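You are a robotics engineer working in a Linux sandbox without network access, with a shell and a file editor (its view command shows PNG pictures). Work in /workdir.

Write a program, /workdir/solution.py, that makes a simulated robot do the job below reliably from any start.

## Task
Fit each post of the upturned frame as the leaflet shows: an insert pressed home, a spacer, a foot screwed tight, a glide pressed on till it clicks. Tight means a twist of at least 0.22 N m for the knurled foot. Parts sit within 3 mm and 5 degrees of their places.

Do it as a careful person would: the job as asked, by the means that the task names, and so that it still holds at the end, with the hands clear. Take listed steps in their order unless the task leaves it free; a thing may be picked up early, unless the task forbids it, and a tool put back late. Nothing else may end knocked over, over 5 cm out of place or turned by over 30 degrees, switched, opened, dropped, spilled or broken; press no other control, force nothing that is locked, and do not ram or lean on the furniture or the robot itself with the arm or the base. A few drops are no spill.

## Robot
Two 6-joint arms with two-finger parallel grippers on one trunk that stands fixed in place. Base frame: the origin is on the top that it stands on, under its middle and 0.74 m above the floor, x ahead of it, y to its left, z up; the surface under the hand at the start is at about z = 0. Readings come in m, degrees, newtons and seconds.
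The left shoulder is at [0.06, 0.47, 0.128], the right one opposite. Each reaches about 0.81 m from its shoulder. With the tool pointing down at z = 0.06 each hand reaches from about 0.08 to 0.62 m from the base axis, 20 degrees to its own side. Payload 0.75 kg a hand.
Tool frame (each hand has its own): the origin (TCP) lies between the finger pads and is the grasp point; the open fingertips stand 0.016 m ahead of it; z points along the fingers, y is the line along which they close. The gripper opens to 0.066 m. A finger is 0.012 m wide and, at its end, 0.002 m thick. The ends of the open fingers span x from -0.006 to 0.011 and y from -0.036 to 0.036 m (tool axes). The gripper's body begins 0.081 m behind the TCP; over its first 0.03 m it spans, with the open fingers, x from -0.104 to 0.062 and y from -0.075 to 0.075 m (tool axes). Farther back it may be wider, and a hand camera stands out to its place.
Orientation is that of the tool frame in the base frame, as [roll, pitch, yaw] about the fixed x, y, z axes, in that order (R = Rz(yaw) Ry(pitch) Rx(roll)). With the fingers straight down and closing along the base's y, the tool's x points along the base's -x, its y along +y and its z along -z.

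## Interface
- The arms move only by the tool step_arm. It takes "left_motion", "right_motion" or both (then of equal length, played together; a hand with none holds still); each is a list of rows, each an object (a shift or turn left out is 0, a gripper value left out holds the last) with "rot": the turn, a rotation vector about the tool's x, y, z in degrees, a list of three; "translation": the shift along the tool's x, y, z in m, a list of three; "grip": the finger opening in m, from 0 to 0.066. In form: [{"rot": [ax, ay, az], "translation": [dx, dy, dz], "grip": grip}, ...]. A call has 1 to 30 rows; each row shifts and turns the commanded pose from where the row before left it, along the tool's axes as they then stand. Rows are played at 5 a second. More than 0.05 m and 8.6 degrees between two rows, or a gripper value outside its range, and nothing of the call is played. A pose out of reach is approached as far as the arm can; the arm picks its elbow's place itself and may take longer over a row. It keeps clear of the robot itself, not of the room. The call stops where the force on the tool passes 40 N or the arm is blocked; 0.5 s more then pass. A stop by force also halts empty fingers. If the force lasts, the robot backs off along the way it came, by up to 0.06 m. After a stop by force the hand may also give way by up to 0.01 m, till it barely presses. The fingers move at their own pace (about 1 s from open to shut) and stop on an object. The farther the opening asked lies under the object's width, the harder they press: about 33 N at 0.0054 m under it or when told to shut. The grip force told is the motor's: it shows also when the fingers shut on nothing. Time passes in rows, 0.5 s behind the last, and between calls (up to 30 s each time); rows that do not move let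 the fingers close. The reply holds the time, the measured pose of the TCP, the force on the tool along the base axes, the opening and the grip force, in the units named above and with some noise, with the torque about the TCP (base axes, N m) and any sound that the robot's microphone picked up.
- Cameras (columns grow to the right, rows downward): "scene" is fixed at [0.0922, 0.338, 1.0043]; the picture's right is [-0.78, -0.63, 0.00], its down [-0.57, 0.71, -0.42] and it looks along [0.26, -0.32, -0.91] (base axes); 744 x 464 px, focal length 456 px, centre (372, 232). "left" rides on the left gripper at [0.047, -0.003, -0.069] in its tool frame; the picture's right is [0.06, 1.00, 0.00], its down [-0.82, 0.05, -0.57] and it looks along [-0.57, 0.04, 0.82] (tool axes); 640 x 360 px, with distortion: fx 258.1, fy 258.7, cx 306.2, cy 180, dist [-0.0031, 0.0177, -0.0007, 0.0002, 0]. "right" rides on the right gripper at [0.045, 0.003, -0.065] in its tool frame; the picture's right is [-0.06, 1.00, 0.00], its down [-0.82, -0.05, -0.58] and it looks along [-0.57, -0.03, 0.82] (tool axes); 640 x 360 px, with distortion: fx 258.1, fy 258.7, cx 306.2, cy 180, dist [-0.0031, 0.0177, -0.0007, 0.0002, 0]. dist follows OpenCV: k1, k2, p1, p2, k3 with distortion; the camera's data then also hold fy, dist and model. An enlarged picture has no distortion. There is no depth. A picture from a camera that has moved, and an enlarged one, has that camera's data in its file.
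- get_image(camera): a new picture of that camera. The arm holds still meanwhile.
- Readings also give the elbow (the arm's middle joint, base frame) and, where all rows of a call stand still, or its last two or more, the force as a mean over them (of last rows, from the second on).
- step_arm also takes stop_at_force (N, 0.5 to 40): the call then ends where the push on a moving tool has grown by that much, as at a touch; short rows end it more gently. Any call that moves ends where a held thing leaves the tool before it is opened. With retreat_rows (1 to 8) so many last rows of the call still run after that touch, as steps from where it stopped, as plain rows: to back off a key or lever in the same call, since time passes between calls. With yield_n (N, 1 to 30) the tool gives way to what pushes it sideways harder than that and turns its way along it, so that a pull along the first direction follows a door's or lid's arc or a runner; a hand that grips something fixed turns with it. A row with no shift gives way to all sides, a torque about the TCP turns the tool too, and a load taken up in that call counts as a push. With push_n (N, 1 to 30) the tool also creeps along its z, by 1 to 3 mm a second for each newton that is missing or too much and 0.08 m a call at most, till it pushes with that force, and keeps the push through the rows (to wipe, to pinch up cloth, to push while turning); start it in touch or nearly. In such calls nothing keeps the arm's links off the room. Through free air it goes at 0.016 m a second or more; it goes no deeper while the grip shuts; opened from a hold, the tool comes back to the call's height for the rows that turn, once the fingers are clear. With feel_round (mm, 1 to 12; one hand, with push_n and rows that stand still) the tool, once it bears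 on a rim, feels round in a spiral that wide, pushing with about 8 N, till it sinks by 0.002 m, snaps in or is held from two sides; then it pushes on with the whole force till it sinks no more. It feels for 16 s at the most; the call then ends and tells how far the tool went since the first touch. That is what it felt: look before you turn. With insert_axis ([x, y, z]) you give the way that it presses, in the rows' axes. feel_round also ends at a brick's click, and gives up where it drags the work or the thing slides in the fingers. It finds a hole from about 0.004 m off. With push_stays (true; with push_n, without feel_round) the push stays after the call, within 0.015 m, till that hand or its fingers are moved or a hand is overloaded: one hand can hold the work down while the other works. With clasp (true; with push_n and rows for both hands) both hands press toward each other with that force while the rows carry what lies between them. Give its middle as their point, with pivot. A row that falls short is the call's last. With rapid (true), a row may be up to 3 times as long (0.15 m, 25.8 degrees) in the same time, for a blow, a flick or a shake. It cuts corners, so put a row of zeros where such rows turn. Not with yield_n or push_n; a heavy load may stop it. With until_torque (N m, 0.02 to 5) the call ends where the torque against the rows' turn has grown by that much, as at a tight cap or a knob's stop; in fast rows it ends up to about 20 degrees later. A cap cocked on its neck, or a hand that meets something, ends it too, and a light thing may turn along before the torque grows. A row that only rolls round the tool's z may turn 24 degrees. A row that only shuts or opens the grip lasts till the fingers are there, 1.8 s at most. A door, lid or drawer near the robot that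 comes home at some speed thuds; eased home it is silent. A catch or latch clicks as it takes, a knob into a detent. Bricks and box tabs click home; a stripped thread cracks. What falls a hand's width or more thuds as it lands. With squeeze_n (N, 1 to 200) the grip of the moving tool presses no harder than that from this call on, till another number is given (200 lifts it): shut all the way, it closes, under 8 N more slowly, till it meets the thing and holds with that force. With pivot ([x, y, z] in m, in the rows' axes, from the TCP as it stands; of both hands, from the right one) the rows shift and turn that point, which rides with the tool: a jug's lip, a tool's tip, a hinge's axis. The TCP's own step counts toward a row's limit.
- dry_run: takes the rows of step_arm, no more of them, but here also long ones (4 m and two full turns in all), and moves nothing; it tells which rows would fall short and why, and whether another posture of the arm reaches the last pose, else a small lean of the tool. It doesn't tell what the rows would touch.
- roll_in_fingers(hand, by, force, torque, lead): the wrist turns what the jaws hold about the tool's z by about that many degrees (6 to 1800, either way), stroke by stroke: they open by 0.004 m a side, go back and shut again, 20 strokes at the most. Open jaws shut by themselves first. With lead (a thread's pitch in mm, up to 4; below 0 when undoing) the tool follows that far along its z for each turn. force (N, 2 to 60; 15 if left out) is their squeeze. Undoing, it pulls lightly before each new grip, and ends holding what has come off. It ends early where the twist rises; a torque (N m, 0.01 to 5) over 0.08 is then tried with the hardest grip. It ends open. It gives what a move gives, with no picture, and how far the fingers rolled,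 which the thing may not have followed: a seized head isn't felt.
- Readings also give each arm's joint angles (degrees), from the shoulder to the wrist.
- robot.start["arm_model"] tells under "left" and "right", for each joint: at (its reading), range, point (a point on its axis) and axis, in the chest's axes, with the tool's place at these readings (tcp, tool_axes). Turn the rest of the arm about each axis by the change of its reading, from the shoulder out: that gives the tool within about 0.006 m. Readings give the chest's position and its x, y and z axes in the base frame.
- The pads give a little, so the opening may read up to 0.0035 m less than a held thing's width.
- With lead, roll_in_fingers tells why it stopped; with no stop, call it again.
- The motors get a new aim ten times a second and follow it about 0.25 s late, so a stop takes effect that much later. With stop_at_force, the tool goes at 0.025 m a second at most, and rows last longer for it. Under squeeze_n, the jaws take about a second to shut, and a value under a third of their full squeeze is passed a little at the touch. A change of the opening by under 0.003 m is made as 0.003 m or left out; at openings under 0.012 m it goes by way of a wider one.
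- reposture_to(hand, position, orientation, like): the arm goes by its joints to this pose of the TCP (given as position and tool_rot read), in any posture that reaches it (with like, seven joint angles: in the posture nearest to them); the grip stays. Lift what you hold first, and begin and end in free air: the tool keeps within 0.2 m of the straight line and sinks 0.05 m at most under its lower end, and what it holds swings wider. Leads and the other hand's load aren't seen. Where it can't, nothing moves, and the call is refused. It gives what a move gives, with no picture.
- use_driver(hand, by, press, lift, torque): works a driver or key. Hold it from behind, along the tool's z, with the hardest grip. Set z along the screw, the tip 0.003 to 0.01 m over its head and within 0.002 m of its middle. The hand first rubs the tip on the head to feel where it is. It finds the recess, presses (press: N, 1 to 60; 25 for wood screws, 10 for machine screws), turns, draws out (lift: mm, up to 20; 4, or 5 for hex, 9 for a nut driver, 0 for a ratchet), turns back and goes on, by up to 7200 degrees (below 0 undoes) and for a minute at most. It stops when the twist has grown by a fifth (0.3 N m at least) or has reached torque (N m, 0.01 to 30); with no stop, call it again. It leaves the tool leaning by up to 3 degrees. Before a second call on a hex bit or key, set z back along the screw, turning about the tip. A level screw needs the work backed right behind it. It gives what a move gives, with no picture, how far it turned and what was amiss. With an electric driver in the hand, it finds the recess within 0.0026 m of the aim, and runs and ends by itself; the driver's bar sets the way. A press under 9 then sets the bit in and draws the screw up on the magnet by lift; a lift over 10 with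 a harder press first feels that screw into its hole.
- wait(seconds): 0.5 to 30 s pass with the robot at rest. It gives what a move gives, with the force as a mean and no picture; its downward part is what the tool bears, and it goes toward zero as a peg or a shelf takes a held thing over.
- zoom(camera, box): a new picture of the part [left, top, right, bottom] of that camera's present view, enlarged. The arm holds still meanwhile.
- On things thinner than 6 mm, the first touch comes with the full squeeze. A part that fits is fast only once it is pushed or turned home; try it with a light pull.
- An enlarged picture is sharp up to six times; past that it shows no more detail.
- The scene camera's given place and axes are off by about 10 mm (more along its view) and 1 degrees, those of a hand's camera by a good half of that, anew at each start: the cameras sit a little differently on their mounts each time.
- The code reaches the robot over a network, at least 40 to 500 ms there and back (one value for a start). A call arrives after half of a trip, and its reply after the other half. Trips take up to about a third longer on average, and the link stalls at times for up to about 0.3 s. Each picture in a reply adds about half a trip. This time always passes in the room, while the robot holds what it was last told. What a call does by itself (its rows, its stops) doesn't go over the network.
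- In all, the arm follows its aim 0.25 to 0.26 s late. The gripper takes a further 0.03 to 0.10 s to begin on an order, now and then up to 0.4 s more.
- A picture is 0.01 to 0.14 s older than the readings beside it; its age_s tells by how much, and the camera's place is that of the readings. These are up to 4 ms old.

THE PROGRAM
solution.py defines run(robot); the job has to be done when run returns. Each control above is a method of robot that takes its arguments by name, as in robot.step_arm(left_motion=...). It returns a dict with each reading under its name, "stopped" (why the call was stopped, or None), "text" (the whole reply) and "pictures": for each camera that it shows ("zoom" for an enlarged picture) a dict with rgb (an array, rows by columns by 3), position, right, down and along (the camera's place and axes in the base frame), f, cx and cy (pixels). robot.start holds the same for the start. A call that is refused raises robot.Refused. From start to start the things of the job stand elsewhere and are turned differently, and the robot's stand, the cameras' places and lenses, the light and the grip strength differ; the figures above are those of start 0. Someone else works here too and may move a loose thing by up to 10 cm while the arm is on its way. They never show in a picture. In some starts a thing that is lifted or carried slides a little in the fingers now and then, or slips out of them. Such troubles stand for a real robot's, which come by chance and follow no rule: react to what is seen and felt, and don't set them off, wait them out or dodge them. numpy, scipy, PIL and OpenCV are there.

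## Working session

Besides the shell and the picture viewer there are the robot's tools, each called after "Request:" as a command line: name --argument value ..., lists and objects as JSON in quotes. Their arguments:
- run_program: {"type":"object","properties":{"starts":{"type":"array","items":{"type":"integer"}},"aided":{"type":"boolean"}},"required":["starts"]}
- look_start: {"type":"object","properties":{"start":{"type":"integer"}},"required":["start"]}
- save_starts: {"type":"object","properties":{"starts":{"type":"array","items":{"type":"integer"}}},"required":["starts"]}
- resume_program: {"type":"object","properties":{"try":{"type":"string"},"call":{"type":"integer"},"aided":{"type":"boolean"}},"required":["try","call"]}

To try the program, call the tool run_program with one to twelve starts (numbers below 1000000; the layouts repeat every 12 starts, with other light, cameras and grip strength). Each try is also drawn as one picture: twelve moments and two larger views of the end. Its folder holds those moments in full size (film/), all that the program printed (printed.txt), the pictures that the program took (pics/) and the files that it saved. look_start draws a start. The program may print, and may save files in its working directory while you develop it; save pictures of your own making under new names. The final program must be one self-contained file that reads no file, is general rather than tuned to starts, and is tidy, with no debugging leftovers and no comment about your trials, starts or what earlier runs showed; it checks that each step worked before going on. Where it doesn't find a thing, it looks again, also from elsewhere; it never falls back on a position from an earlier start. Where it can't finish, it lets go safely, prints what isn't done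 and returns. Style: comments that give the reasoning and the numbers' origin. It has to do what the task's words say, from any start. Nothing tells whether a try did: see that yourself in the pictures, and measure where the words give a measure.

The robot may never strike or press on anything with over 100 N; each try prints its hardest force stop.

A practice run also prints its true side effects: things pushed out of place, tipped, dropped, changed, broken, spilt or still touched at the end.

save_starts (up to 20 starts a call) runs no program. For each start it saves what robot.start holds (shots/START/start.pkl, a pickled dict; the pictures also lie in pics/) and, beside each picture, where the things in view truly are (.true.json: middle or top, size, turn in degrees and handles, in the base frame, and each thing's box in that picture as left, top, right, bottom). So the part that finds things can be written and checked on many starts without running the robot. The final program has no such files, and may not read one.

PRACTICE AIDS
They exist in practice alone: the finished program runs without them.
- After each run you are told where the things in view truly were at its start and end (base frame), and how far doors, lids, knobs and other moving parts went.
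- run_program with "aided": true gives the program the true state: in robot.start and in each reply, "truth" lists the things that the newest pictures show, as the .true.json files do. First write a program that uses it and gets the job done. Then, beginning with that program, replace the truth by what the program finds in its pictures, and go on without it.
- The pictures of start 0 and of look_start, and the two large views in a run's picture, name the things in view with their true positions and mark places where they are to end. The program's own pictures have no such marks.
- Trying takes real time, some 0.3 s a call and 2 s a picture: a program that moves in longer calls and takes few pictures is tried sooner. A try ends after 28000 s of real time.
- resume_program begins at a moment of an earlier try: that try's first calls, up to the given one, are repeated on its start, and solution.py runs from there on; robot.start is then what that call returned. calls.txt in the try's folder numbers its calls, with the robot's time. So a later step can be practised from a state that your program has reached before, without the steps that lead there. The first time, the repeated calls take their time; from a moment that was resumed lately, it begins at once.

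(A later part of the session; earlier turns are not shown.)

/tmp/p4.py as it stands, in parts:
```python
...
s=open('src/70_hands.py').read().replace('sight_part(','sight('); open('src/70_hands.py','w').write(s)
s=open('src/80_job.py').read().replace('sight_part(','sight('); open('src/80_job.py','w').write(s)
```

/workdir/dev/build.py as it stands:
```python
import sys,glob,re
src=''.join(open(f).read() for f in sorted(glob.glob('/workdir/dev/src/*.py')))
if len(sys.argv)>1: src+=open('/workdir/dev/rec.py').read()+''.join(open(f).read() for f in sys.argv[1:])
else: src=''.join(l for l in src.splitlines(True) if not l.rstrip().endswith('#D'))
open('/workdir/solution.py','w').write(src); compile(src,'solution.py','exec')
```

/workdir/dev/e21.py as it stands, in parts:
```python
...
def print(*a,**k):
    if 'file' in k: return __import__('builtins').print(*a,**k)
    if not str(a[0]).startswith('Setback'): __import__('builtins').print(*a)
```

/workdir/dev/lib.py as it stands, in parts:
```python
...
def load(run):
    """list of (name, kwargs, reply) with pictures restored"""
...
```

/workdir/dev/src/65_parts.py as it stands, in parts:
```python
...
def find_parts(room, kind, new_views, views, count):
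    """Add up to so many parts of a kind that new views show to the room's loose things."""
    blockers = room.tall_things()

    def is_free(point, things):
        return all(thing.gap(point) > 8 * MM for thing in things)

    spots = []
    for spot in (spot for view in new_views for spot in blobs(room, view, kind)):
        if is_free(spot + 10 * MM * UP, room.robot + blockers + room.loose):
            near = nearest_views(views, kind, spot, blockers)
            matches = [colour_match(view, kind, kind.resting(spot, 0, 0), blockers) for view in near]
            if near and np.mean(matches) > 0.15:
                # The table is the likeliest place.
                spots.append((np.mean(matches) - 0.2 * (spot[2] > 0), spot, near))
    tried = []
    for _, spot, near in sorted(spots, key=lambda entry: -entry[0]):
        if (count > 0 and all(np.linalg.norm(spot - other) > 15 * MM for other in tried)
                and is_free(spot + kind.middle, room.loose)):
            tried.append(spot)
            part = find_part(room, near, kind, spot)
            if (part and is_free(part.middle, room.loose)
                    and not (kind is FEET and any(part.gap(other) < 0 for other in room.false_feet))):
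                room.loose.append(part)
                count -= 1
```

```bash
cd /workdir/dev/src; cat 40_arm*
```

```text
# ---------------------------------------------------------------------------
# Arms
# ---------------------------------------------------------------------------

OPEN = 0.066
# How far each joint trails its aim for friction; measured on long moves in free air.
FRICTION = np.array([0.22, 0.36, 0.4, 0.08, 0.07, 0.3]) * DEG
# The joints' springs in N m per radian; from aim and force readings while pressing on a post.
STIFFNESS = np.array([43, 265, 227, 10, 37, 10])
FINGERTIP = np.array([4, 0, 16]) * MM     # the middle between the fingers' ends, in the tool frame
# A finger as its hand's camera sees it; y counts outward from the pad.
FINGER_OUTLINE = np.array([[9, 0, 16], [-1, 0, 16], [19.5, 24, -35], [-29, 10, -45],
                           [19.5, 90, -35], [-29, 90, -45]]) * MM


class Link:
    """The robot, its newest readings, and the sounds heard since `heard` was last emptied."""

    def __init__(self, robot):
        self.robot, self.readings, self.heard = robot, robot.start, ""

    def call(self, name, **arguments):
        try:
            reply = getattr(self.robot, name)(**arguments)
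        except self.robot.Refused as refusal:
            raise Trouble(f"{name} was refused: {refusal}") from None
        if "left_position" in reply:
            self.readings = reply
        self.heard += str(reply.get("heard", ""))
        if reply.get("heard") or reply.get("stopped"): P('    !',self.robot.n,reply.get("heard"),reply.get("stopped")) #D
        return reply

    def has_snapped(self):
        return "snap" in self.heard or "click" in self.heard


class Arm:
    """One arm: its geometry, what its readings are off by, and how to move it.

    Joint vectors hold: turn of the base, lean of the upper arm, bend of the elbow, roll of the
    forearm, bend of the wrist, roll of the tool. They are always as the motors read them; poses
    are always the true ones unless named "read".
    """

    def __init__(self, link, side):
        self.link, self.side = link, side
        start = link.robot.start
        model = start["arm_model"][side]
        points = np.array(model["point"])
        self.shoulder = points[1] + start["chest position"]
        self.lengths = np.linalg.norm(np.diff([*points[[1, 3, 5]], model["tcp"]], axis=0), axis=1)
        # Six joint offsets, the shift of the arm's base, and shift and turn of the camera.
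        self.errors, self.calibrated = np.zeros(15), False
        self.aim = self.solve(self.read_pose(), np.zeros(6))
        ranges = np.array(model["range"])[[0, 1, 3, 4, 5, 6]] * DEG
        pitching = np.array([0, 1, 1, 0, 1, 0])
        zero = (self.aim - np.array(model["at"])[[0, 1, 3, 4, 5, 6]] * DEG) * pitching
        self.limits = ranges + zero[:, None]
        # Leaning back any farther, the upper arm meets the base.
        self.limits[1, 0] = -75 * DEG
        self.mount = inverse(self.read_pose()) @ camera_pose(start["pictures"][side])
        # The joints are sent to `goal` by aiming at `aim`; `sense` is the way that each last moved.
        self.goal, self.sense, self.bias = self.aim, np.zeros(6), np.zeros(6)
        self.sure = self.parked = False
        self.pressing, self.load = 0.0, None
        self.first_view = self.view(start["pictures"][side])

    def links(self, joints):
        """Elbow, wrist and tool pose for joint angles."""
        base, upper, bend, roll, wrist_bend, tool_roll = joints
        elbow = shift(*self.shoulder) @ turn_z(base) @ turn_y(upper) @ shift(z=self.lengths[0])
        wrist = elbow @ turn_y(bend) @ shift(z=self.lengths[1])
        tool = wrist @ turn_z(roll) @ turn_y(wrist_bend) @ turn_z(tool_roll) @ shift(z=self.lengths[2])
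        return elbow[:3, 3], wrist[:3, 3], tool

    def solve(self, tool, near):
        """Joint angles for a tool pose (elbow up); beyond the arm's length the elbow is straight."""
        upper, fore, hand = self.lengths
        wrist = tool[:3, 3] - hand * tool[:3, 2] - self.shoulder
        span = np.linalg.norm(wrist)
        cosine = np.clip((span ** 2 - upper ** 2 - fore ** 2) / (2 * upper * fore), -1, 1)
        base, bend = heading(wrist), np.arccos(cosine)
        rise = np.arccos(wrist[2] / span) - np.arctan2(fore * np.sin(bend), upper + fore * cosine)
        rest = (turn_z(base) @ turn_y(rise + bend)).T @ pose(tool[:3, :3])
        joints = np.array([base, rise, bend, np.arctan2(rest[1, 2], rest[0, 2]), lean(rest),
                           np.arctan2(rest[2, 1], -rest[2, 0])])
        return near + wrap(joints - near)

    def tool_at(self, joints, errors=None):
        errors = self.errors if errors is None else errors
        return shift(*errors[6:9]) @ self.links(joints + errors[:6])[2]

    def camera_at(self, joints, errors=None):
        errors = self.errors if errors is None else errors
        return self.tool_at(joints, errors) @ self.mount @ from_vector(errors[9:])

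    def solve_true(self, tool, near=np.zeros(6)):
        return self.solve(shift(*-self.errors[6:9]) @ tool, near) - self.errors[:6]

    def joints_for(self, tool, spare=6 * DEG):
        """Joint angles that put the tool there with some range to spare, or None."""
        joints = self.solve_true(tool)
        within = np.all((joints > self.limits[:, 0] + spare) & (joints < self.limits[:, 1] - spare))
        # A nearly straight elbow or wrist swings about for small moves of the tool.
        # So does the base if the wrist is nearly above it.
        steady = min(joints[2], joints[4]) > 2.5 * spare and self.outreach(joints) > 35 * MM
        return joints if within and steady else None

    def outreach(self, joints):
        """How far the wrist stands out from the axis of the arm's base."""
        return np.sin(np.cumsum(joints[..., 1:3], axis=-1)) @ self.lengths[:2]

    def reading(self, name):
        return self.link.readings[f"{self.side}_{name}"]

    def read_pose(self):
        attitude = Rotation.from_euler("xyz", self.reading("tool_rot"), degrees=True)
        return pose(attitude.as_matrix(), self.reading("position"))

    @property
    def joints(self):
        return self.solve(self.read_pose(), self.aim)

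    @property
    def tool(self):
        return self.tool_at(self.joints)

    @property
    def opening(self):
        return self.reading("grip_width")

    def lead(self, joints):
        """How far the aim has to lie from joint angles for the joints to come to rest there."""
        elbow, wrist, tool = self.links(joints)
        forearm, hand = wrist - elbow, tool[:3, 2]
        across = turn_z(joints[0])[:3, 1]
        axes = [across, across, unit(forearm), unit(np.cross(forearm, hand))]
        # Weights pull on the shoulder, elbow, forearm and wrist; these levers give degrees of sag.
        weights = [2.3 * (elbow - self.shoulder) + 1.7 * forearm + 0.25 * hand,
                   1.8 * forearm + 0.25 * hand, 0.6 * hand, 0.6 * hand]
        sag = (np.cross(weights, UP) * axes).sum(axis=1) * DEG
        # What the fingertips press on bends the joints the other way. Aiming lower instead would
        # push sideways as well, by up to half as much.
        levers = place(tool, FINGERTIP) - np.array([self.shoulder, elbow, wrist, wrist])
        give = (np.cross(levers, UP) * axes).sum(axis=1) * self.pressing / STIFFNESS[1:5]
        return np.r_[0, sag - give, 0] + FRICTION * self.sense + self.bias

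    def rows_through(self, path, pace=1.0):
        """Rows that take the joints along a path, of at most 30 mm and 6 degrees times the pace."""
        rows, last = [], self.links(self.aim)[2]
        for goal in path:
            fine = [self.links(joints)[2] for joints in np.linspace(self.goal, goal, 5)]
            steps = np.array([to_vector(inverse(a) @ b) for a, b in zip(fine, fine[1:])])
            length = 4 * max(np.linalg.norm(steps[:, :3], axis=1).max() / (30 * MM),
                             np.linalg.norm(steps[:, 3:], axis=1).max() / (6 * DEG))
            self.sense = np.where(np.abs(goal - self.goal) > 0.06 * DEG, np.sign(goal - self.goal), self.sense)
            for joints in np.linspace(self.goal, goal, int(length / pace) + 2)[1:]:
                self.aim = joints + self.lead(joints)
                following = self.links(self.aim)[2]
                step = to_vector(inverse(last) @ following)
                rows.append({"translation": step[:3].tolist(), "rot": (step[3:] / DEG).tolist()})
                last = following
            self.goal = goal
        return rows

    def play(self, rows, **options):
        for first in range(0, len(rows), 30):
            reply = self.link.call("step_arm", **{f"{self.side}_motion": rows[first:first + 30]},
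                                   **options)
            fell_short = "out of reach" in reply["text"]
            if reply["stopped"] or fell_short or "push_n" in options:
                self.lose_aim()
            if self.load and not self.load.is_held():
                raise Trouble(f"the {self.load.kind.name} has slipped out of the fingers")
            if fell_short:
                raise Trouble(f"the {self.side} hand was sent where it cannot go")
            if reply["stopped"]:
                break
        return reply

    def lose_aim(self):
        """After a stop or a felt move, the robot aims at about where the tool has got to."""
        self.goal, self.sure, self.pressing = self.joints, False, 0.0
        self.aim = self.goal + self.lead(self.goal)

    def regain_aim(self):
        """Rows only shift the aim, so where it is unknown it is set anew; only in free air."""
        if not self.sure:
            self.goal, self.sense, self.bias = self.joints, np.zeros(6), np.zeros(6)
            self.aim = self.goal + self.lead(self.goal)
            aim = self.links(self.aim)[2]
            self.link.call("reposture_to", hand=self.side, position=aim[:3, 3].tolist(),
                           orientation=Rotation.from_matrix(aim[:3, :3]).as_euler("xyz", degrees=True).tolist(),
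                           like=list(self.reading("joint angles")))
            self.sure = True

    def follow(self, path, pace=1.0, **options):
        return self.play(self.rows_through(path, pace), **options)

    def line(self, *tools):
        """Joint vectors along straight lines from the present goal through tool poses."""
        path, joints = [], self.goal
        for start, end in zip((self.tool_at(joints), *tools), tools):
            for share in np.linspace(0, 1, int(distance(start, end) / (25 * MM)) + 2)[1:]:
                joints = self.solve_true(between(start, end, share), joints)
                path.append(joints)
        return path

    def go(self, *tools, pace=0.4, **options):
        return self.follow(self.line(*tools), pace, **options)

    def miss(self, tool):
        """Where the fingertips are from where they should be."""
        return place(self.tool, FINGERTIP) - place(tool, FINGERTIP)

    def come_down_to(self, tool, tolerance, tries=4, back=UP, depth_counts=0.7):
        """Come slowly to a pose from 8 mm back, again with the aim put right, until it is met.

        A joint that is only nudged sticks and jumps, so each one gets a run-up that is longer than
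        its friction. The end of such a move repeats to about 1 mm.
        """
        goal = self.solve_true(tool, self.goal)
        run_up = self.solve_true(shift(*8 * MM * back) @ tool, goal) - goal
        rise = np.array([place(self.tool_at(goal + step), FINGERTIP) - place(tool, FINGERTIP)
                         for step in np.eye(6) * DEG]) @ back
        least = 1.5 * FRICTION + 0.1 * DEG
        run_up = np.where(np.abs(run_up) > least, run_up, np.where(rise < -0.2 * MM, -least, least))
        for attempt in range(tries):
            if attempt:
                self.bias = self.bias + max(1 - 0.2 * attempt, 0.5) * (goal - self.joints)
            rows = self.rows_through([goal + run_up], 0.3) + [{}]
            self.sense = -np.sign(run_up)
            rows += self.rows_through(np.linspace(goal + run_up, goal, 13)[1:])
            stopped = self.play(rows, stop_at_force=25)["stopped"]
            miss = self.miss(tool)
            short = miss @ back
            if not attempt: first=short #D
            # In free air the hand ends up to 13 mm off at full reach, but feels next to nothing.
            if stopped or short > (6 if self.reading("ft_force") @ back > 8 else 20) * MM:
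                raise Trouble(f"the {self.side} hand met something {short / MM:.0f} mm too early")
            if np.linalg.norm(miss - (1 - depth_counts) * short * back) < tolerance * (1 + attempt / 4):
                break
        P('   cdt',attempt+1,(miss*1e3).round(1),round(first*1e3,1)) #D

    def sink_to(self, tool):
        """Go straight down by steps to a pose's height; tells if nothing was in the way."""
        # In free air the tool falls up to 5 mm farther behind its aim, and feels up to 6 N.
        most_lag = max(self.miss(self.tool_at(self.goal))[2], 0) + 6 * MM
        while self.miss(tool)[2] > 0.7 * MM:
            aimed = self.tool_at(self.goal)
            if self.miss(aimed)[2] > most_lag or self.reading("ft_force")[2] > 9:
                return False
            step = np.clip(self.miss(tool)[2], 1.5 * MM, 3.5 * MM)
            if self.go(shift(z=-step) @ aimed, pace=0.07, stop_at_force=25)["stopped"]:
                return False
        return True

    def is_allowed(self, path, opening):
        """Whether the robot's own check for self-collision lets the arm go along a path."""
        corners = [self.goal, *path]
        path = np.vstack([np.linspace(a, b, 28 // len(path) + 1)[1:] for a, b in zip(corners, corners[1:])])
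        rows = [dict(row, grip=float(opening)) for row in copy.copy(self).rows_through(path, pace=100)]
        return "short" not in self.link.call("dry_run", **{f"{self.side}_motion": rows})["text"]

    def back_off(self):
        """Take a hand that is down among things straight up."""
        self.pressing = 0
        tool = self.tool_at(self.goal)
        if tool[2, 3] < 0.22:
            self.go(shift(z=40 * MM) @ tool, pace=0.3)

    def press(self, force):
        """Go over gently to pressing straight down with about that force."""
        rows = []
        for self.pressing in np.linspace(self.pressing, force, int(abs(force - self.pressing) / 3) + 2)[1:]:
            rows += self.rows_through([self.goal])
        self.play(rows + [{}] * 3)

    def grip(self, opening, **options):
        return self.play([{"grip": float(opening)}], **options)

    def look(self):
        # The joints creep on for a moment after a move, and a picture is up to 0.14 s old.
        self.play([{}])
        return self.view(self.link.call("get_image", camera=self.side)["pictures"][self.side])

    def view(self, picture):
        view = View(picture)
        # The camera's given place and the tool's reading disagree by up to 1 mm. Moves are judged
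        # by the reading, so views are placed by it as well.
        view.arm, view.opening, view.joints = self, self.opening, self.joints
        return self.register(view)

    def preview(self, joints):
        """A stand-in for the view from other joint angles, to tell what it would show."""
        view = copy.copy(self.first_view)
        view.pose = self.camera_at(joints)
        return view

    def register(self, view):
        """Give a view its camera's true pose, and blank out the fingers."""
        view.pose, view.hidden = self.camera_at(view.joints), np.zeros_like(view.hidden)
        for side in (1, -1):
            corners = (FINGER_OUTLINE + [0, view.opening / 2, 0]) * [1, side, 1]
            pixels = view.project(place(self.tool_at(view.joints), corners))
            cv2.fillConvexPoly(view.hidden, cv2.convexHull(pixels.round().astype(np.int32)), 255)
        # The fingers are 0.09 m from the camera, so each mm that it is off moves them 3 pixels.
        margin = 6 if self.calibrated else 25
        view.hidden = cv2.dilate(view.hidden, cv2.getStructuringElement(cv2.MORPH_ELLIPSE, (2 * margin + 1,) * 2))
        return view
```

```bash
cd /workdir/dev; sed -i 's/any(part.gap(other) < 0 for other in room.false_feet)/any(part.gap(other) < 5 * MM for other in room.false_feet)/' src/65_parts.py; python build.py e0.py; grep -c . ../solution.py
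```

```text
2156
```

Request:
run_program --starts '[14,15,17,12,28,18]' --aided true

```text
start 14: the program ran to its end; ended at 3260 s after 1203 calls; force stops 0; side effects: none; picture: runs/024_start14/film.png
truly, at the start (base frame, m): upturned stool frame middle [0.411, 0.098, 0.06], turned 87.0 degrees; brass spacer middle [0.427, 0.299, 0.006], turned 38.0 degrees; brass spacer middle [0.306, 0.437, 0.006], turned -21.0 degrees; brass spacer middle [0.305, 0.345, 0.006], turned 24.0 degrees; brass spacer middle [0.415, 0.367, 0.006], turned -177.0 degrees; push-in insert middle [0.484, 0.473, 0.015], turned 116.0 degrees; knurled foot middle [0.635, -0.161, 0.02], turned -69.0 degrees; rubber glide middle [0.4, -0.146, 0.006], turned -73.0 degrees; push-in insert middle [0.205, 0.299, 0.015], turned -156.0 degrees; knurled foot middle [0.17, 0.0, 0.02], turned 51.0 degrees; rubber glide middle [0.434, -0.219, 0.006], turned 14.0 degrees; push-in insert middle [0.241, 0.18, 0.015], turned 155.0 degrees; knurled foot middle [0.485, -0.139, 0.02], turned 36.0 degrees; rubber glide middle [0.241, 0.048, 0.006], turned 159.0 degrees; push-in insert middle [0.365, 0.301, 0.015], turned -166.0 degrees; knurled foot middle [0.136, -0.162, 0.02], turned 72.0 degrees
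truly, at the end (base frame, m): upturned stool frame middle [0.409, 0.093, 0.06], turned 86.0 degrees; knurled foot middle [0.476, -0.036, 0.14], turned -21.0 degrees; rubber glide middle [0.492, 0.214, 0.16], turned 28.0 degrees; push-in insert middle [0.476, -0.036, 0.115], turned -94.0 degrees; knurled foot middle [0.492, 0.214, 0.14], turned 53.0 degrees; rubber glide middle [0.326, -0.027, 0.16], turned -20.0 degrees; push-in insert middle [0.492, 0.214, 0.115], turned 176.0 degrees; knurled foot middle [0.326, -0.027, 0.14], turned 75.0 degrees; rubber glide middle [0.342, 0.223, 0.16], turned -132.0 degrees; push-in insert middle [0.326, -0.027, 0.115], turned 177.0 degrees; rubber glide middle [0.476, -0.036, 0.16], turned -57.0 degrees; short tube middle [0.285, -0.43, 0.013], turned 0.0 degrees; short tube middle [0.445, -0.43, 0.013], turned 0.0 degrees; long tube middle [0.365, -0.36, 0.013], turned 0.0 degrees; long tube middle [0.365, -0.3, 0.013], turned 0.0 degrees; welding leaflet middle [0.639, -0.665, 0.133], turned -90.0 degrees

start 15: the program ran to its end; ended at 3359 s after 1328 calls; force stops 1, the hardest at 40 N; side effects: none; picture: runs/024_start15/film.png
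truly, at the start (base frame, m): upturned stool frame middle [0.232, 0.18, 0.06], turned 166.0 degrees; brass spacer middle [0.605, 0.41, 0.006], turned -21.0 degrees; brass spacer middle [0.451, 0.252, 0.006], turned 116.0 degrees; brass spacer middle [0.329, 0.422, 0.006], turned 106.0 degrees; push-in insert middle [0.47, 0.366, 0.015], turned 10.0 degrees; knurled foot middle [0.281, -0.027, 0.02], turned 1.0 degrees; rubber glide middle [0.426, 0.018, 0.006], turned 177.0 degrees; push-in insert middle [0.462, 0.16, 0.015], turned -166.0 degrees; knurled foot middle [0.437, -0.045, 0.02], turned -24.0 degrees; rubber glide middle [0.35, -0.023, 0.006], turned 17.0 degrees; push-in insert middle [0.219, 0.379, 0.015], turned 40.0 degrees; knurled foot middle [0.143, -0.061, 0.02], turned 45.0 degrees; rubber glide middle [0.471, 0.094, 0.006], turned -175.0 degrees; push-in insert middle [0.405, 0.433, 0.015], turned -93.0 degrees; knurled foot middle [0.455, -0.136, 0.02], turned 20.0 degrees; rubber glide middle [0.627, -0.174, 0.006], turned 161.0 degrees
truly, at the end (base frame, m): upturned stool frame middle [0.231, 0.182, 0.06], turned 166.0 degrees; push-in insert middle [0.128, 0.285, 0.115], turned -14.0 degrees; knurled foot middle [0.371, 0.225, 0.14], turned -28.0 degrees; rubber glide middle [0.371, 0.225, 0.16], turned 163.0 degrees; push-in insert middle [0.092, 0.14, 0.115], turned -104.0 degrees; knurled foot middle [0.128, 0.285, 0.14], turned -37.0 degrees; rubber glide middle [0.128, 0.285, 0.16], turned 3.0 degrees; push-in insert middle [0.371, 0.225, 0.115], turned 76.0 degrees; knurled foot middle [0.092, 0.14, 0.14], turned 118.0 degrees; rubber glide middle [0.092, 0.14, 0.16], turned -131.0 degrees; push-in insert middle [0.334,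 0.079, 0.115], turned -104.0 degrees; knurled foot middle [0.334, 0.079, 0.14], turned -16.0 degrees; rubber glide middle [0.334, 0.079, 0.16], turned -166.0 degrees; short tube middle [0.285, -0.43, 0.013], turned 0.0 degrees; short tube middle [0.445, -0.43, 0.013], turned 0.0 degrees; long tube middle [0.365, -0.36, 0.013], turned 0.0 degrees
Setback: the spacer is no longer where it was.
Setback: no hand can get at the spacer.
Setback: the left hand was sent where it cannot go.
Setback: the spacer is no longer where it was.
Setback: the spacer lies differently now.

start 17: the program ran to its end; ended at 2754 s after 1140 calls; force stops 0; side effects: none; picture: runs/024_start17/film.png
truly, at the start (base frame, m): upturned stool frame middle [0.332, 0.12, 0.06], turned -90.0 degrees; brass spacer middle [0.33, 0.371, 0.006], turned -10.0 degrees; brass spacer middle [0.472, 0.087, 0.006], turned -166.0 degrees; brass spacer middle [0.395, 0.38, 0.006], turned 64.0 degrees; brass spacer middle [0.222, 0.435, 0.006], turned 99.0 degrees; push-in insert middle [0.469, 0.427, 0.015], turned 177.0 degrees; rubber glide middle [0.477, -0.131, 0.006], turned 125.0 degrees; push-in insert middle [0.313, 0.47, 0.015], turned -120.0 degrees; knurled foot middle [0.117, -0.21, 0.023], turned 83.0 degrees; rubber glide middle [0.472, -0.04, 0.006], turned 146.0 degrees; push-in insert middle [0.254, 0.346, 0.015], turned 7.0 degrees; knurled foot middle [0.326, -0.103, 0.02], turned -122.0 degrees; rubber glide middle [0.559, -0.151, 0.006], turned 84.0 degrees; push-in insert middle [0.195, 0.27, 0.015], turned -173.0 degrees; knurled foot middle [0.217, -0.183, 0.024], turned -93.0 degrees; rubber glide middle [0.501, -0.224, 0.006], turned 149.0 degrees
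truly, at the end (base frame, m): upturned stool frame middle [0.331, 0.12, 0.06], turned -90.0 degrees; brass spacer middle [0.407, -0.005, 0.132], turned -142.0 degrees; rubber glide middle [0.405, 0.245, 0.16], turned -143.0 degrees; push-in insert middle [0.256, -0.005, 0.115], turned -90.0 degrees; knurled foot middle [0.256, -0.005, 0.14], turned -174.0 degrees; push-in insert middle [0.405, 0.245, 0.115], turned -90.0 degrees; knurled foot middle [0.405, 0.245, 0.14], turned -122.0 degrees; rubber glide middle [0.406, -0.005, 0.16], turned 100.0 degrees; push-in insert middle [0.406, -0.005, 0.115], turned 91.0 degrees; knurled foot middle [0.406, -0.005, 0.14], turned -139.0 degrees; rubber glide middle [0.256, -0.005, 0.16], turned 179.0 degrees; short tube middle [0.285, -0.43, 0.013], turned 0.0 degrees; short tube middle [0.445, -0.43, 0.013], turned 0.0 degrees; long tube middle [0.365, -0.36, 0.013], turned 0.0 degrees; long tube middle [0.365, -0.3, 0.013], turned 0.0 degrees; welding leaflet middle [0.639, -0.665, 0.133], turned -90.0 degrees
Setback: the left hand met something -3 mm too early.
Setback: the foot is no longer where it was.
Setback: the foot is no longer where it was.

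start 12: the program ran to its end; ended at 3215 s after 1322 calls; force stops 1, the hardest at 40 N; side effects: none; picture: runs/024_start12/film.png
truly, at the start (base frame, m): upturned stool frame middle [0.345, 0.129, 0.06], turned -89.0 degrees; brass spacer middle [0.313, 0.383, 0.006], turned -84.0 degrees; brass spacer middle [0.333, 0.332, 0.006], turned -24.0 degrees; brass spacer middle [0.476, 0.33, 0.006], turned -142.0 degrees; brass spacer middle [0.327, 0.431, 0.006], turned -166.0 degrees; push-in insert middle [0.049, 0.236, 0.015], turned 9.0 degrees; knurled foot middle [0.106, 0.105, 0.02], turned 139.0 degrees; rubber glide middle [0.114, -0.132, 0.006], turned 100.0 degrees; push-in insert middle [0.442, 0.427, 0.015], turned 2.0 degrees; knurled foot middle [0.621, -0.189, 0.02], turned -35.0 degrees; rubber glide middle [0.449, -0.072, 0.006], turned -108.0 degrees; push-in insert middle [0.203, 0.317, 0.015], turned 123.0 degrees; knurled foot middle [0.314, -0.157, 0.024], turned -81.0 degrees; rubber glide middle [0.349, -0.062, 0.006], turned 85.0 degrees; push-in insert middle [0.199, 0.156, 0.015], turned -175.0 degrees; knurled foot middle [0.184, -0.023, 0.02], turned -134.0 degrees
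truly, at the end (base frame, m): upturned stool frame middle [0.343, 0.13, 0.06], turned -89.0 degrees; brass spacer middle [0.42, 0.006, 0.132], turned 49.0 degrees; brass spacer middle [0.27, 0.004, 0.132], turned 136.0 degrees; brass spacer middle [0.265, 0.255, 0.132], turned 56.0 degrees; push-in insert middle [0.42, 0.007, 0.115], turned -179.0 degrees; knurled foot middle [0.266, 0.254, 0.14], turned -66.0 degrees; push-in insert middle [0.266, 0.254, 0.115], turned 1.0 degrees; knurled foot middle [0.42, 0.007, 0.14], turned -37.0 degrees; rubber glide middle [0.42, 0.007, 0.16], turned -128.0 degrees; knurled foot middle [0.27, 0.004, 0.14], turned -139.0 degrees; push-in insert middle [0.27, 0.004, 0.115], turned 91.0 degrees; rubber glide middle [0.27, 0.004, 0.16], turned -142.0 degrees; short tube middle [0.285, -0.43, 0.013], turned 0.0 degrees; short tube middle [0.445, -0.43, 0.013], turned 0.0 degrees; long tube middle [0.365, -0.36, 0.013], turned 0.0 degrees; long tube middle [0.365, -0.3, 0.013], turned 0.0 degrees
Setback: the insert is no longer where it was.
Setback: the fingers closed to 37 mm, not on the spacer.
Setback: the spacer has slipped out of the fingers.
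Setback: the spacer has slipped out of the fingers.
Setback: no spacer was found.
Setback: the foot has slipped out of the fingers.
Setback: the foot has slipped out of the fingers.

start 28: the program ran to its end; ended at 2716 s after 1145 calls; force stops 0; side effects: none; picture: runs/024_start28/film.png
truly, at the start (base frame, m): upturned stool frame middle [0.312, 0.229, 0.06], turned -89.0 degrees; brass spacer middle [0.554, 0.518, 0.006], turned -83.0 degrees; brass spacer middle [0.435, 0.508, 0.006], turned 111.0 degrees; brass spacer middle [0.327, 0.439, 0.006], turned -56.0 degrees; brass spacer middle [0.234, 0.477, 0.006], turned 116.0 degrees; push-in insert middle [0.457, 0.56, 0.015], turned 176.0 degrees; knurled foot middle [0.466, 0.15, 0.02], turned 10.0 degrees; rubber glide middle [0.137, -0.076, 0.006], turned 177.0 degrees; push-in insert middle [0.476, 0.391, 0.015], turned 142.0 degrees; knurled foot middle [0.218, 0.026, 0.02], turned -7.0 degrees; rubber glide middle [0.539, -0.054, 0.006], turned -140.0 degrees; push-in insert middle [0.171, 0.323, 0.015], turned -35.0 degrees; knurled foot middle [0.138, 0.219, 0.02], turned 114.0 degrees; rubber glide middle [0.464, 0.286, 0.006], turned 43.0 degrees; push-in insert middle [0.243, 0.424, 0.015], turned -175.0 degrees; knurled foot middle [0.441, 0.027, 0.02], turned 150.0 degrees
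truly, at the end (base frame, m): upturned stool frame middle [0.307, 0.231, 0.06], turned -87.0 degrees; brass spacer middle [0.225, 0.351, 0.132], turned 135.0 degrees; brass spacer middle [0.24, 0.102, 0.132], turned 23.0 degrees; brass spacer middle [0.375, 0.36, 0.132], turned 137.0 degrees; brass spacer middle [0.39, 0.11, 0.132], turned 66.0 degrees; push-in insert middle [0.239, 0.102, 0.115], turned -177.0 degrees; knurled foot middle [0.375, 0.36, 0.14], turned -152.0 degrees; rubber glide middle [0.225, 0.351, 0.16], turned -136.0 degrees; push-in insert middle [0.389, 0.11, 0.115], turned 3.0 degrees; knurled foot middle [0.239, 0.102, 0.14], turned 9.0 degrees; rubber glide middle [0.239, 0.102, 0.16], turned -93.0 degrees; push-in insert middle [0.225, 0.351, 0.115], turned 93.0 degrees; knurled foot middle [0.225, 0.351, 0.14], turned 98.0 degrees; rubber glide middle [0.375, 0.36, 0.16], turned 59.0 degrees; push-in insert middle [0.375, 0.36, 0.115], turned 93.0 degrees; knurled foot middle [0.389, 0.11, 0.14], turned -103.0 degrees
Setback: the left hand met something -3 mm too early.

start 18: the program ran to its end; ended at 2934 s after 1148 calls; force stops 0; side effects: none; picture: runs/024_start18/film.png
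truly, at the start (base frame, m): upturned stool frame middle [0.323, 0.223, 0.06], turned -90.0 degrees; brass spacer middle [0.233, 0.424, 0.006], turned 39.0 degrees; brass spacer middle [0.655, 0.456, 0.006], turned -130.0 degrees; brass spacer middle [0.471, 0.345, 0.006], turned 166.0 degrees; brass spacer middle [0.516, 0.522, 0.006], turned -102.0 degrees; push-in insert middle [0.395, 0.471, 0.015], turned -5.0 degrees; knurled foot middle [0.139, 0.156, 0.02], turned 176.0 degrees; rubber glide middle [0.429, -0.024, 0.006], turned 77.0 degrees; push-in insert middle [0.259, 0.551, 0.015], turned 47.0 degrees; knurled foot middle [0.14, 0.017, 0.02], turned -89.0 degrees; rubber glide middle [0.442, -0.132, 0.006], turned -96.0 degrees; push-in insert middle [0.45, 0.538, 0.015], turned -62.0 degrees; knurled foot middle [0.462, 0.155, 0.02], turned 167.0 degrees; rubber glide middle [0.48, 0.071, 0.006], turned -173.0 degrees; push-in insert middle [0.393, 0.602, 0.015], turned 10.0 degrees; knurled foot middle [0.338, 0.016, 0.02], turned 65.0 degrees
truly, at the end (base frame, m): upturned stool frame middle [0.322, 0.224, 0.06], turned -90.0 degrees; brass spacer middle [0.247, 0.349, 0.132], turned -54.0 degrees; brass spacer middle [0.247, 0.099, 0.132], turned 42.0 degrees; brass spacer middle [0.397, 0.348, 0.132], turned 31.0 degrees; brass spacer middle [0.397, 0.098, 0.132], turned -108.0 degrees; push-in insert middle [0.247, 0.348, 0.115], turned 0.0 degrees; knurled foot middle [0.247, 0.348, 0.14], turned -141.0 degrees; rubber glide middle [0.397, 0.099, 0.16], turned 118.0 degrees; push-in insert middle [0.397, 0.099, 0.115], turned 90.0 degrees; knurled foot middle [0.397, 0.099, 0.14], turned 45.0 degrees; rubber glide middle [0.247, 0.098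, 0.16], turned -64.0 degrees; push-in insert middle [0.397, 0.349, 0.115], turned -90.0 degrees; knurled foot middle [0.247, 0.098, 0.14], turned -142.0 degrees; rubber glide middle [0.397, 0.349, 0.16], turned -128.0 degrees; push-in insert middle [0.247, 0.098, 0.115], turned 0.0 degrees; knurled foot middle [0.397, 0.349, 0.14], turned 140.0 degrees
Setback: the fingers closed to 24 mm, not on the foot.
Setback: the left hand met something 16 mm too early.
Setback: the foot lies differently now.
Setback: the hands cannot meet to turn the foot over.
```

```bash
cd /workdir/runs; for s in 14 15 17 12 28 18; do echo == $s; grep -E "TROUBLE|^end|survey|Not done" 024_start$s/out.txt 024_start$s/printed.txt | cut -d: -f2- | cut -c1-160; done; ls 024_start14 024_start14/film | head -40; cat /tmp/w/seq.py
```

```text
== 14
63 survey 19 iiissssffffgggg
end 1203 3260.2 3675 132 395
== 15
93 survey 28 iiiissssffffgggg
TROUBLE 411 the spacer is no longer where it was
TROUBLE 489 no hand can get at the spacer
TROUBLE 534 the left hand was sent where it cannot go
TROUBLE 564 the spacer is no longer where it was
TROUBLE 576 the spacer lies differently now
end 1328 3359.1 3774 190 319
== 17
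65 survey 20 iiiissssffffgggg
TROUBLE 358 the left hand met something -3 mm too early
TROUBLE 645 the foot is no longer where it was
TROUBLE 653 the foot is no longer where it was
end 1140 2753.7 3266 142 263
== 12
92 survey 28 iiissssffffgggg
TROUBLE 143 the insert is no longer where it was
TROUBLE 395 the fingers closed to 37 mm, not on the spacer
TROUBLE 435 the spacer has slipped out of the fingers
TROUBLE 447 the spacer has slipped out of the fingers
TROUBLE 549 no spacer was found
TROUBLE 735 the foot has slipped out of the fingers
TROUBLE 999 the foot has slipped out of the fingers
end 1322 3214.7 3603 171 315
== 28
65 survey 20 iiiissssffffgggg
TROUBLE 353 the left hand met something -3 mm too early
end 1145 2716.1 3161 128 267
== 18
63 survey 19 iiiissssffffgggg
TROUBLE 425 the fingers closed to 24 mm, not on the foot
TROUBLE 466 the left hand met something 16 mm too early
TROUBLE 557 the foot lies differently now
TROUBLE 569 the hands cannot meet to turn the foot over
end 1148 2933.5 3387 141 259
024_start14:
calls.txt
ck.pkl
film
film.png
out.txt
pics
printed.txt
rec.pkl
solution.py
state.pkl

024_start14/film:
00_0s.png
01_77s.png
02_149s.png
03_301s.png
04_596s.png
05_821s.png
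06_1132s.png
07_1402s.png
08_1920s.png
09_2616s.png
10_2904s.png
11_3260s.png
import sys,pickle,re,numpy as np
run,a,b=sys.argv[1],int(sys.argv[2]),int(sys.argv[3]); L=[]
with open(f'/workdir/runs/{run}/rec.pkl','rb') as f:
    while True:
        try: L.append(pickle.load(f))
        except Exception: break
n0=0
try: n0=max(0,int(open(f'/workdir/runs/{run}/calls.txt').read().strip().split('\n')[-1].split()[0])-len(L)+1) if len(sys.argv)>4 else 0
except Exception: pass
kind=None; last=None; line=''
for ln in open(f'/workdir/runs/{run}/out.txt'):
    ln=re.sub(r'np\.float\d+','',ln.strip()); w=ln.split()
    if not w or w[0] not in('take','TROUBLE','DROP','nudge','meet','CK','over'): continue
    n=int(w[1])
    if w[0] in('take','DROP'): kind=w[2]
    if not a<=n<=b or 'purpose' in ln: continue
    tr=next((L[i][2]['truth'] for i in range(min(n-n0,len(L)-1),0,-1) if L[i][2].get('truth')),[])
    ts=[([round(c*1e3) for c in t['centre']],t.get('tilt')) for t in tr if kind and kind in t['name'] and not any(abs(t['centre'][2]-z)<.001 for z in(.115,.132,.14,.16))]
    ln=re.sub(r'\s+',' ',ln).replace('[ ','[').replace('TROUBLE','T').replace('the ','').replace('. ',' ')
    if w[0] in('meet','over'): ln=' '.join(w[:2])
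    print(ln[:95],ts if ts!=last and w[0] in('take','TROUBLE') else ''); last=ts if w[0] in('take','TROUBLE') else last
```

View /workdir/runs/024_start12/film.png

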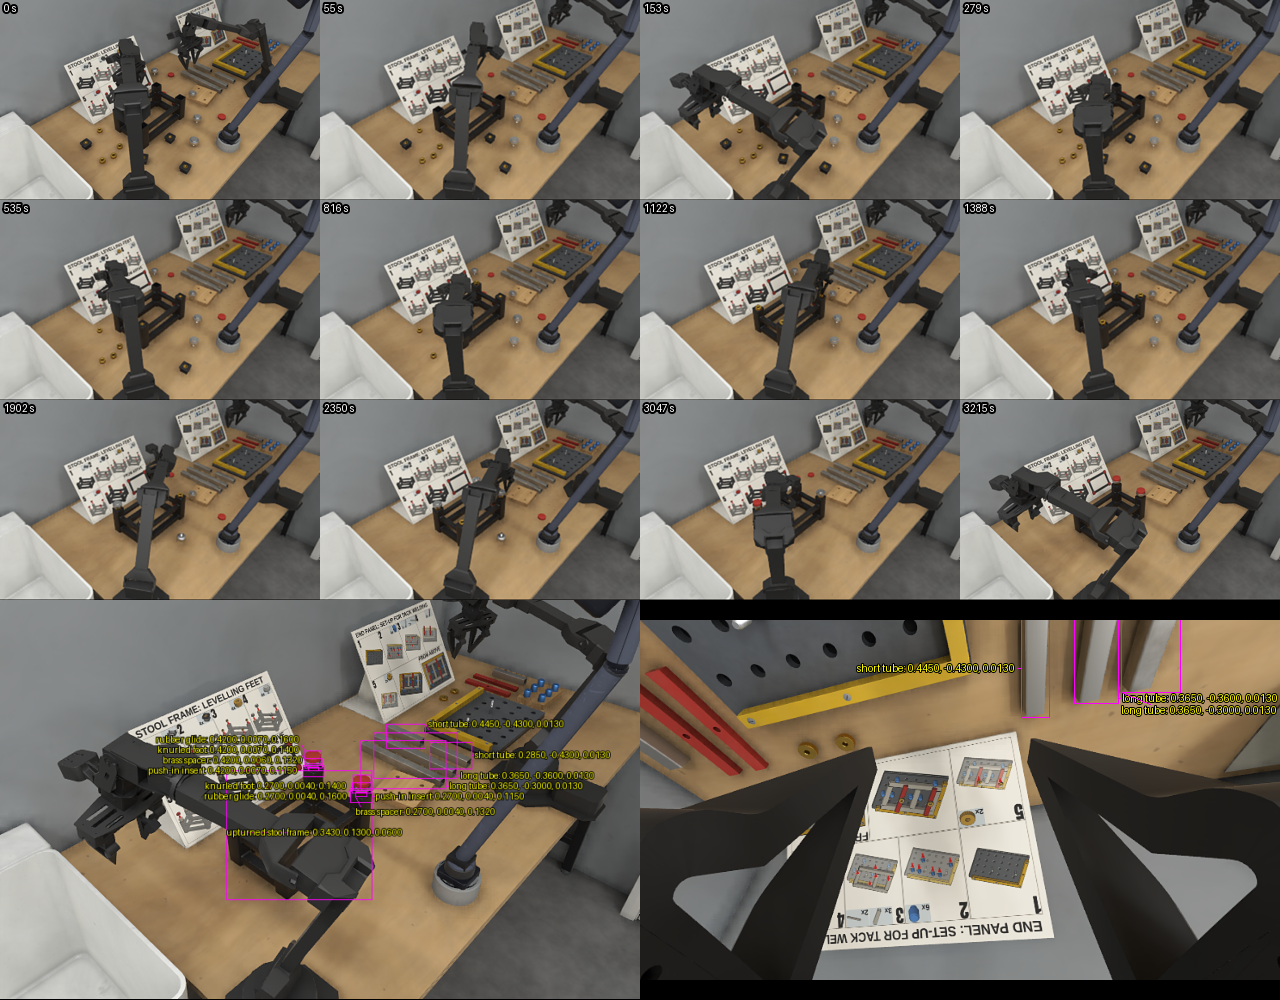

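```bash
cd /workdir/runs; grep -n "state.pkl" -r ../dev/rec.py | cut -c1-200; cat > /tmp/w/endt.py <<'E'
# end state per run from aided truth: newest true pose of everything at post height
import sys,pickle,numpy as np
for run in sys.argv[1:]:
    L=[]
    with open(f'/workdir/runs/{run}/rec.pkl','rb') as f:
        while True:
            try: L.append(pickle.load(f))
            except Exception: break
    S=[]
    for i,(n,k,r) in enumerate(L):
        for t in r.get('truth') or []:
            c=np.array(t['centre'])
            if c[2]>.1 and any(w in t['name'] for w in('insert','spacer','foot','glide')) and r.get('pictures'):
                S=[s for s in S if not(s[0]==t['name'] and np.linalg.norm(s[1][:2]-c[:2])<.03)]+[(t['name'],c,t.get('tilt'),i)]
    fr=[t for n,k,r in L for t in r.get('truth') or [] if 'frame' in t['name']][-1]
    a=np.radians(fr['turn'] if 'turn' in fr else fr['turn_deg']); R=np.array([[np.cos(a),-np.sin(a)],[np.sin(a),np.cos(a)]])
    print(run)
    for x,y in((1,1),(1,-1),(-1,1),(-1,-1)):
        p=np.array(fr['centre'][:2])+R@[.125*x,.075*y]
        print('  ',[(s[0].split()[-1],round(s[1][2]*1e3,1),round(np.linalg.norm(s[1][:2]-p)*1e3),s[2]) for s in sorted(S,key=lambda s:s[1][2]) if np.linalg.norm(s[1][:2]-p)<.02])
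E
python - <<'E'
import pickle
f=open('/workdir/runs/024_start12/rec.pkl','rb'); r=pickle.load(f)[2]; print(r['truth'][:2])
E
python /tmp/w/endt.py 024_start14 024_start15 024_start17 024_start12 024_start28 024_start18 2>&1 | sed 's/np.float64//g'
```

```text
73:def ST0(job): pickle.dump(dict(errors=[a.errors for a in job.arms],frame=job.room.frame.pose,leaflet=job.room.leaflet[0].pose),open('state.pkl','wb'))
[{'name': 'upturned stool frame', 'centre': [0.345, 0.129, 0.06], 'size': [0.288, 0.188, 0.12], 'yaw': -89.0, 'tilt': 0, 'foot_top_z': [0.0, 0.12]}, {'name': 'brass spacer', 'centre': [0.313, 0.383, 0.006], 'size': [0.026, 0.026, 0.012], 'yaw': -84.0, 'tilt': 0, 'foot_top_z': [0.0, 0.012]}]
Traceback (most recent call last):
  File "/tmp/w/endt.py", line 16, in <module>
    a=np.radians(fr['turn'] if 'turn' in fr else fr['turn_deg']); R=np.array([[np.cos(a),-np.sin(a)],[np.sin(a),np.cos(a)]])
                                                 ~~^^^^^^^^^^^^
KeyError: 'turn_deg'
```

```bash
cd /workdir/runs; python /tmp/w/seq.py 024_start12 380 640; echo; python /tmp/w/seq.py 024_start18 410 620; echo; grep -B12 "TROUBLE" 024_start28/out.txt | cut -c1-170; grep -B9 "TROUBLE 358" 024_start17/out.txt | cut -c1-170
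```

```text
over 380 
CK 386 
T 395 fingers closed to 37 mm, not on spacer [([313, 383, 6], 0), ([476, 330, 6], 0), ([267, 251, 134], 7)]
CK 401 
take 405 spacer left [312 377 6.] 0 1 22 1.71 [-0.1 -0.3 -0 ] 0.3 
over 419 
CK 422 
T 435 spacer has slipped out of fingers [([410, 258, 135], 0), ([476, 330, 6], 0), ([267, 251, 134], 7)]
take 442 spacer left [475 321 6.] 0 3 22 1.65 [-0.3 -1.3 -0.5] 0.2 
T 447 spacer has slipped out of fingers [([410, 258, 135], 0), ([477, 329, 6], 0), ([267, 251, 134], 7)]
take 459 spacer left [475 320 6.] 0 3 22 1.63 [0.2 -1.4 -0.5] 0.2 
over 476 
over 496 
CK 501 
CK 505 
T 549 no spacer was found [([410, 258, 135], 0), ([267, 251, 134], 7)]
CK 576 
take 580 spacer left [125 174 6.] 0 1 22 1.71 [-0.4 0 0.5] 0.1 [([129, 178, 6], 0), ([267, 251, 134], 7)]
over 598 
over 610 
CK 614 
CK 618 
take 622 foot left [177 -28 29.] 0 6 22 1.67 [0.3 0.4 -0.3] 0.9 [([106, 105, 20], 0), ([621, -189, 20], 0), ([314, -157, 24], 0), ([184, -23, 20], 0), ([284, -198, 11], 0)]
over 639 

CK 411 
CK 415 
take 420 foot left [464 160 26.] 10 11 22 1.89 [-0.4 1 1.2] 0.2 [([139, 156, 20], 0), ([140, 17, 20], 0), ([462, 155, 20], 0), ([338, 16, 20], 0)]
T 425 fingers closed to 24 mm, not on foot [([139, 156, 20], 0), ([140, 17, 20], 0), ([454, 157, 18], 69), ([338, 16, 20], 0)]
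take 432 foot left [143 19 28.] 0 1 22 1.78 [0.1 0.2 0.1] 0.3 [([139, 156, 20], 0), ([140, 17, 20], 0), ([455, 163, 15], 54), ([338, 16, 20], 0)]
over 449 
CK 456 
T 466 left hand met something 16 mm too early [([139, 156, 20], 0), ([398, 98, 146], 0), ([455, 163, 15], 54), ([338, 16, 20], 0)]
CK 553 
take 557 foot left [463 161 28.] 20 32 22 1.82 [-6.2 0.8 -9.1] 54.0 [([139, 156, 20], 0), ([455, 163, 15], 54), ([338, 16, 20], 0)]
T 557 foot lies differently now 
take 563 foot left [457 162 19.] 55 21 11 1.56 [-0.1 -1.2 -0.5] 52.8 
T 569 hands cannot meet to turn foot over [([139, 156, 20], 0), ([465, 169, 89], 55), ([338, 16, 20], 0)]
take 586 foot left [341 20 27.] 0 4 22 1.93 [-0 0.5 0.3] 0.4 [([139, 156, 20], 0), ([325, 519, 15], 54), ([338, 16, 20], 0)]
over 603 
CK 610 

  post 330 0.95 479 [-0.  -0.3  0.3  0.  -0.1  0.1]
   cdt 3 [-0.2 -0.4 -1.4] -1.7
  over 334 [-0.2 -0.4  4.1]
  down 3.5 [-0.2 -0.4  4.1] [-1.0, 1.4, 8.9]
CK 337
  post 341 0.92 521 [ 0.1  0.1 -0.  -0.  -0.   0. ]
  top 341 spacer (np.float64(0.77), np.float32(0.85), [-0.0, -0.0, 1.3, 0.0]) (np.float64(0.8), np.float32(0.86), [-0.1, -0.2, 0.8, 0.9]) [('s', [234, 352, 132], 0), ('i'
  match 0.85
CK 341
 choose [[9, 10, 18], [9, 10, 18], [9, 10, 18]] [9, 9, 9]
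 take 351 spacer left [227. 474.   6.] 0 1 22 1.73 [0.9 0.2 1. ] 0.1
    ! 353 None stopped in row 14 (left hand): the force on the tool changed by as much as was asked; the commanded pose now lies on the row's line, as far along as the to
TROUBLE 353 the left hand met something -3 mm too early
  down 2.6 [-0.9 -0.   2.5] [1.8, -0.4, 0.4]
CK 342
  post 346 0.91 458 [-0.1  0.2 -0.4 -0.1  0.  -0. ]
  top 346 spacer (np.float64(0.51), np.float32(0.93), [-0.1, -0.0, 1.5, 0.0]) (np.float64(0.85), np.float32(0.91), [-0.7, 1.4, 4.9, 6.2]) [('s', [256, 245, 132], 0), ('i'
  match 0.91
CK 346
 choose [[9, 10], [9, 10]] [9, 9]
 take 356 spacer left [222. 438.   6.] 0 1 22 1.8 [ 0.7 -0.2  1.1] 0.2
    ! 358 None stopped in row 14 (left hand): the force on the tool changed by as much as was asked; the commanded pose now lies on the row's line, as far along as the to
TROUBLE 358 the left hand met something -3 mm too early
```

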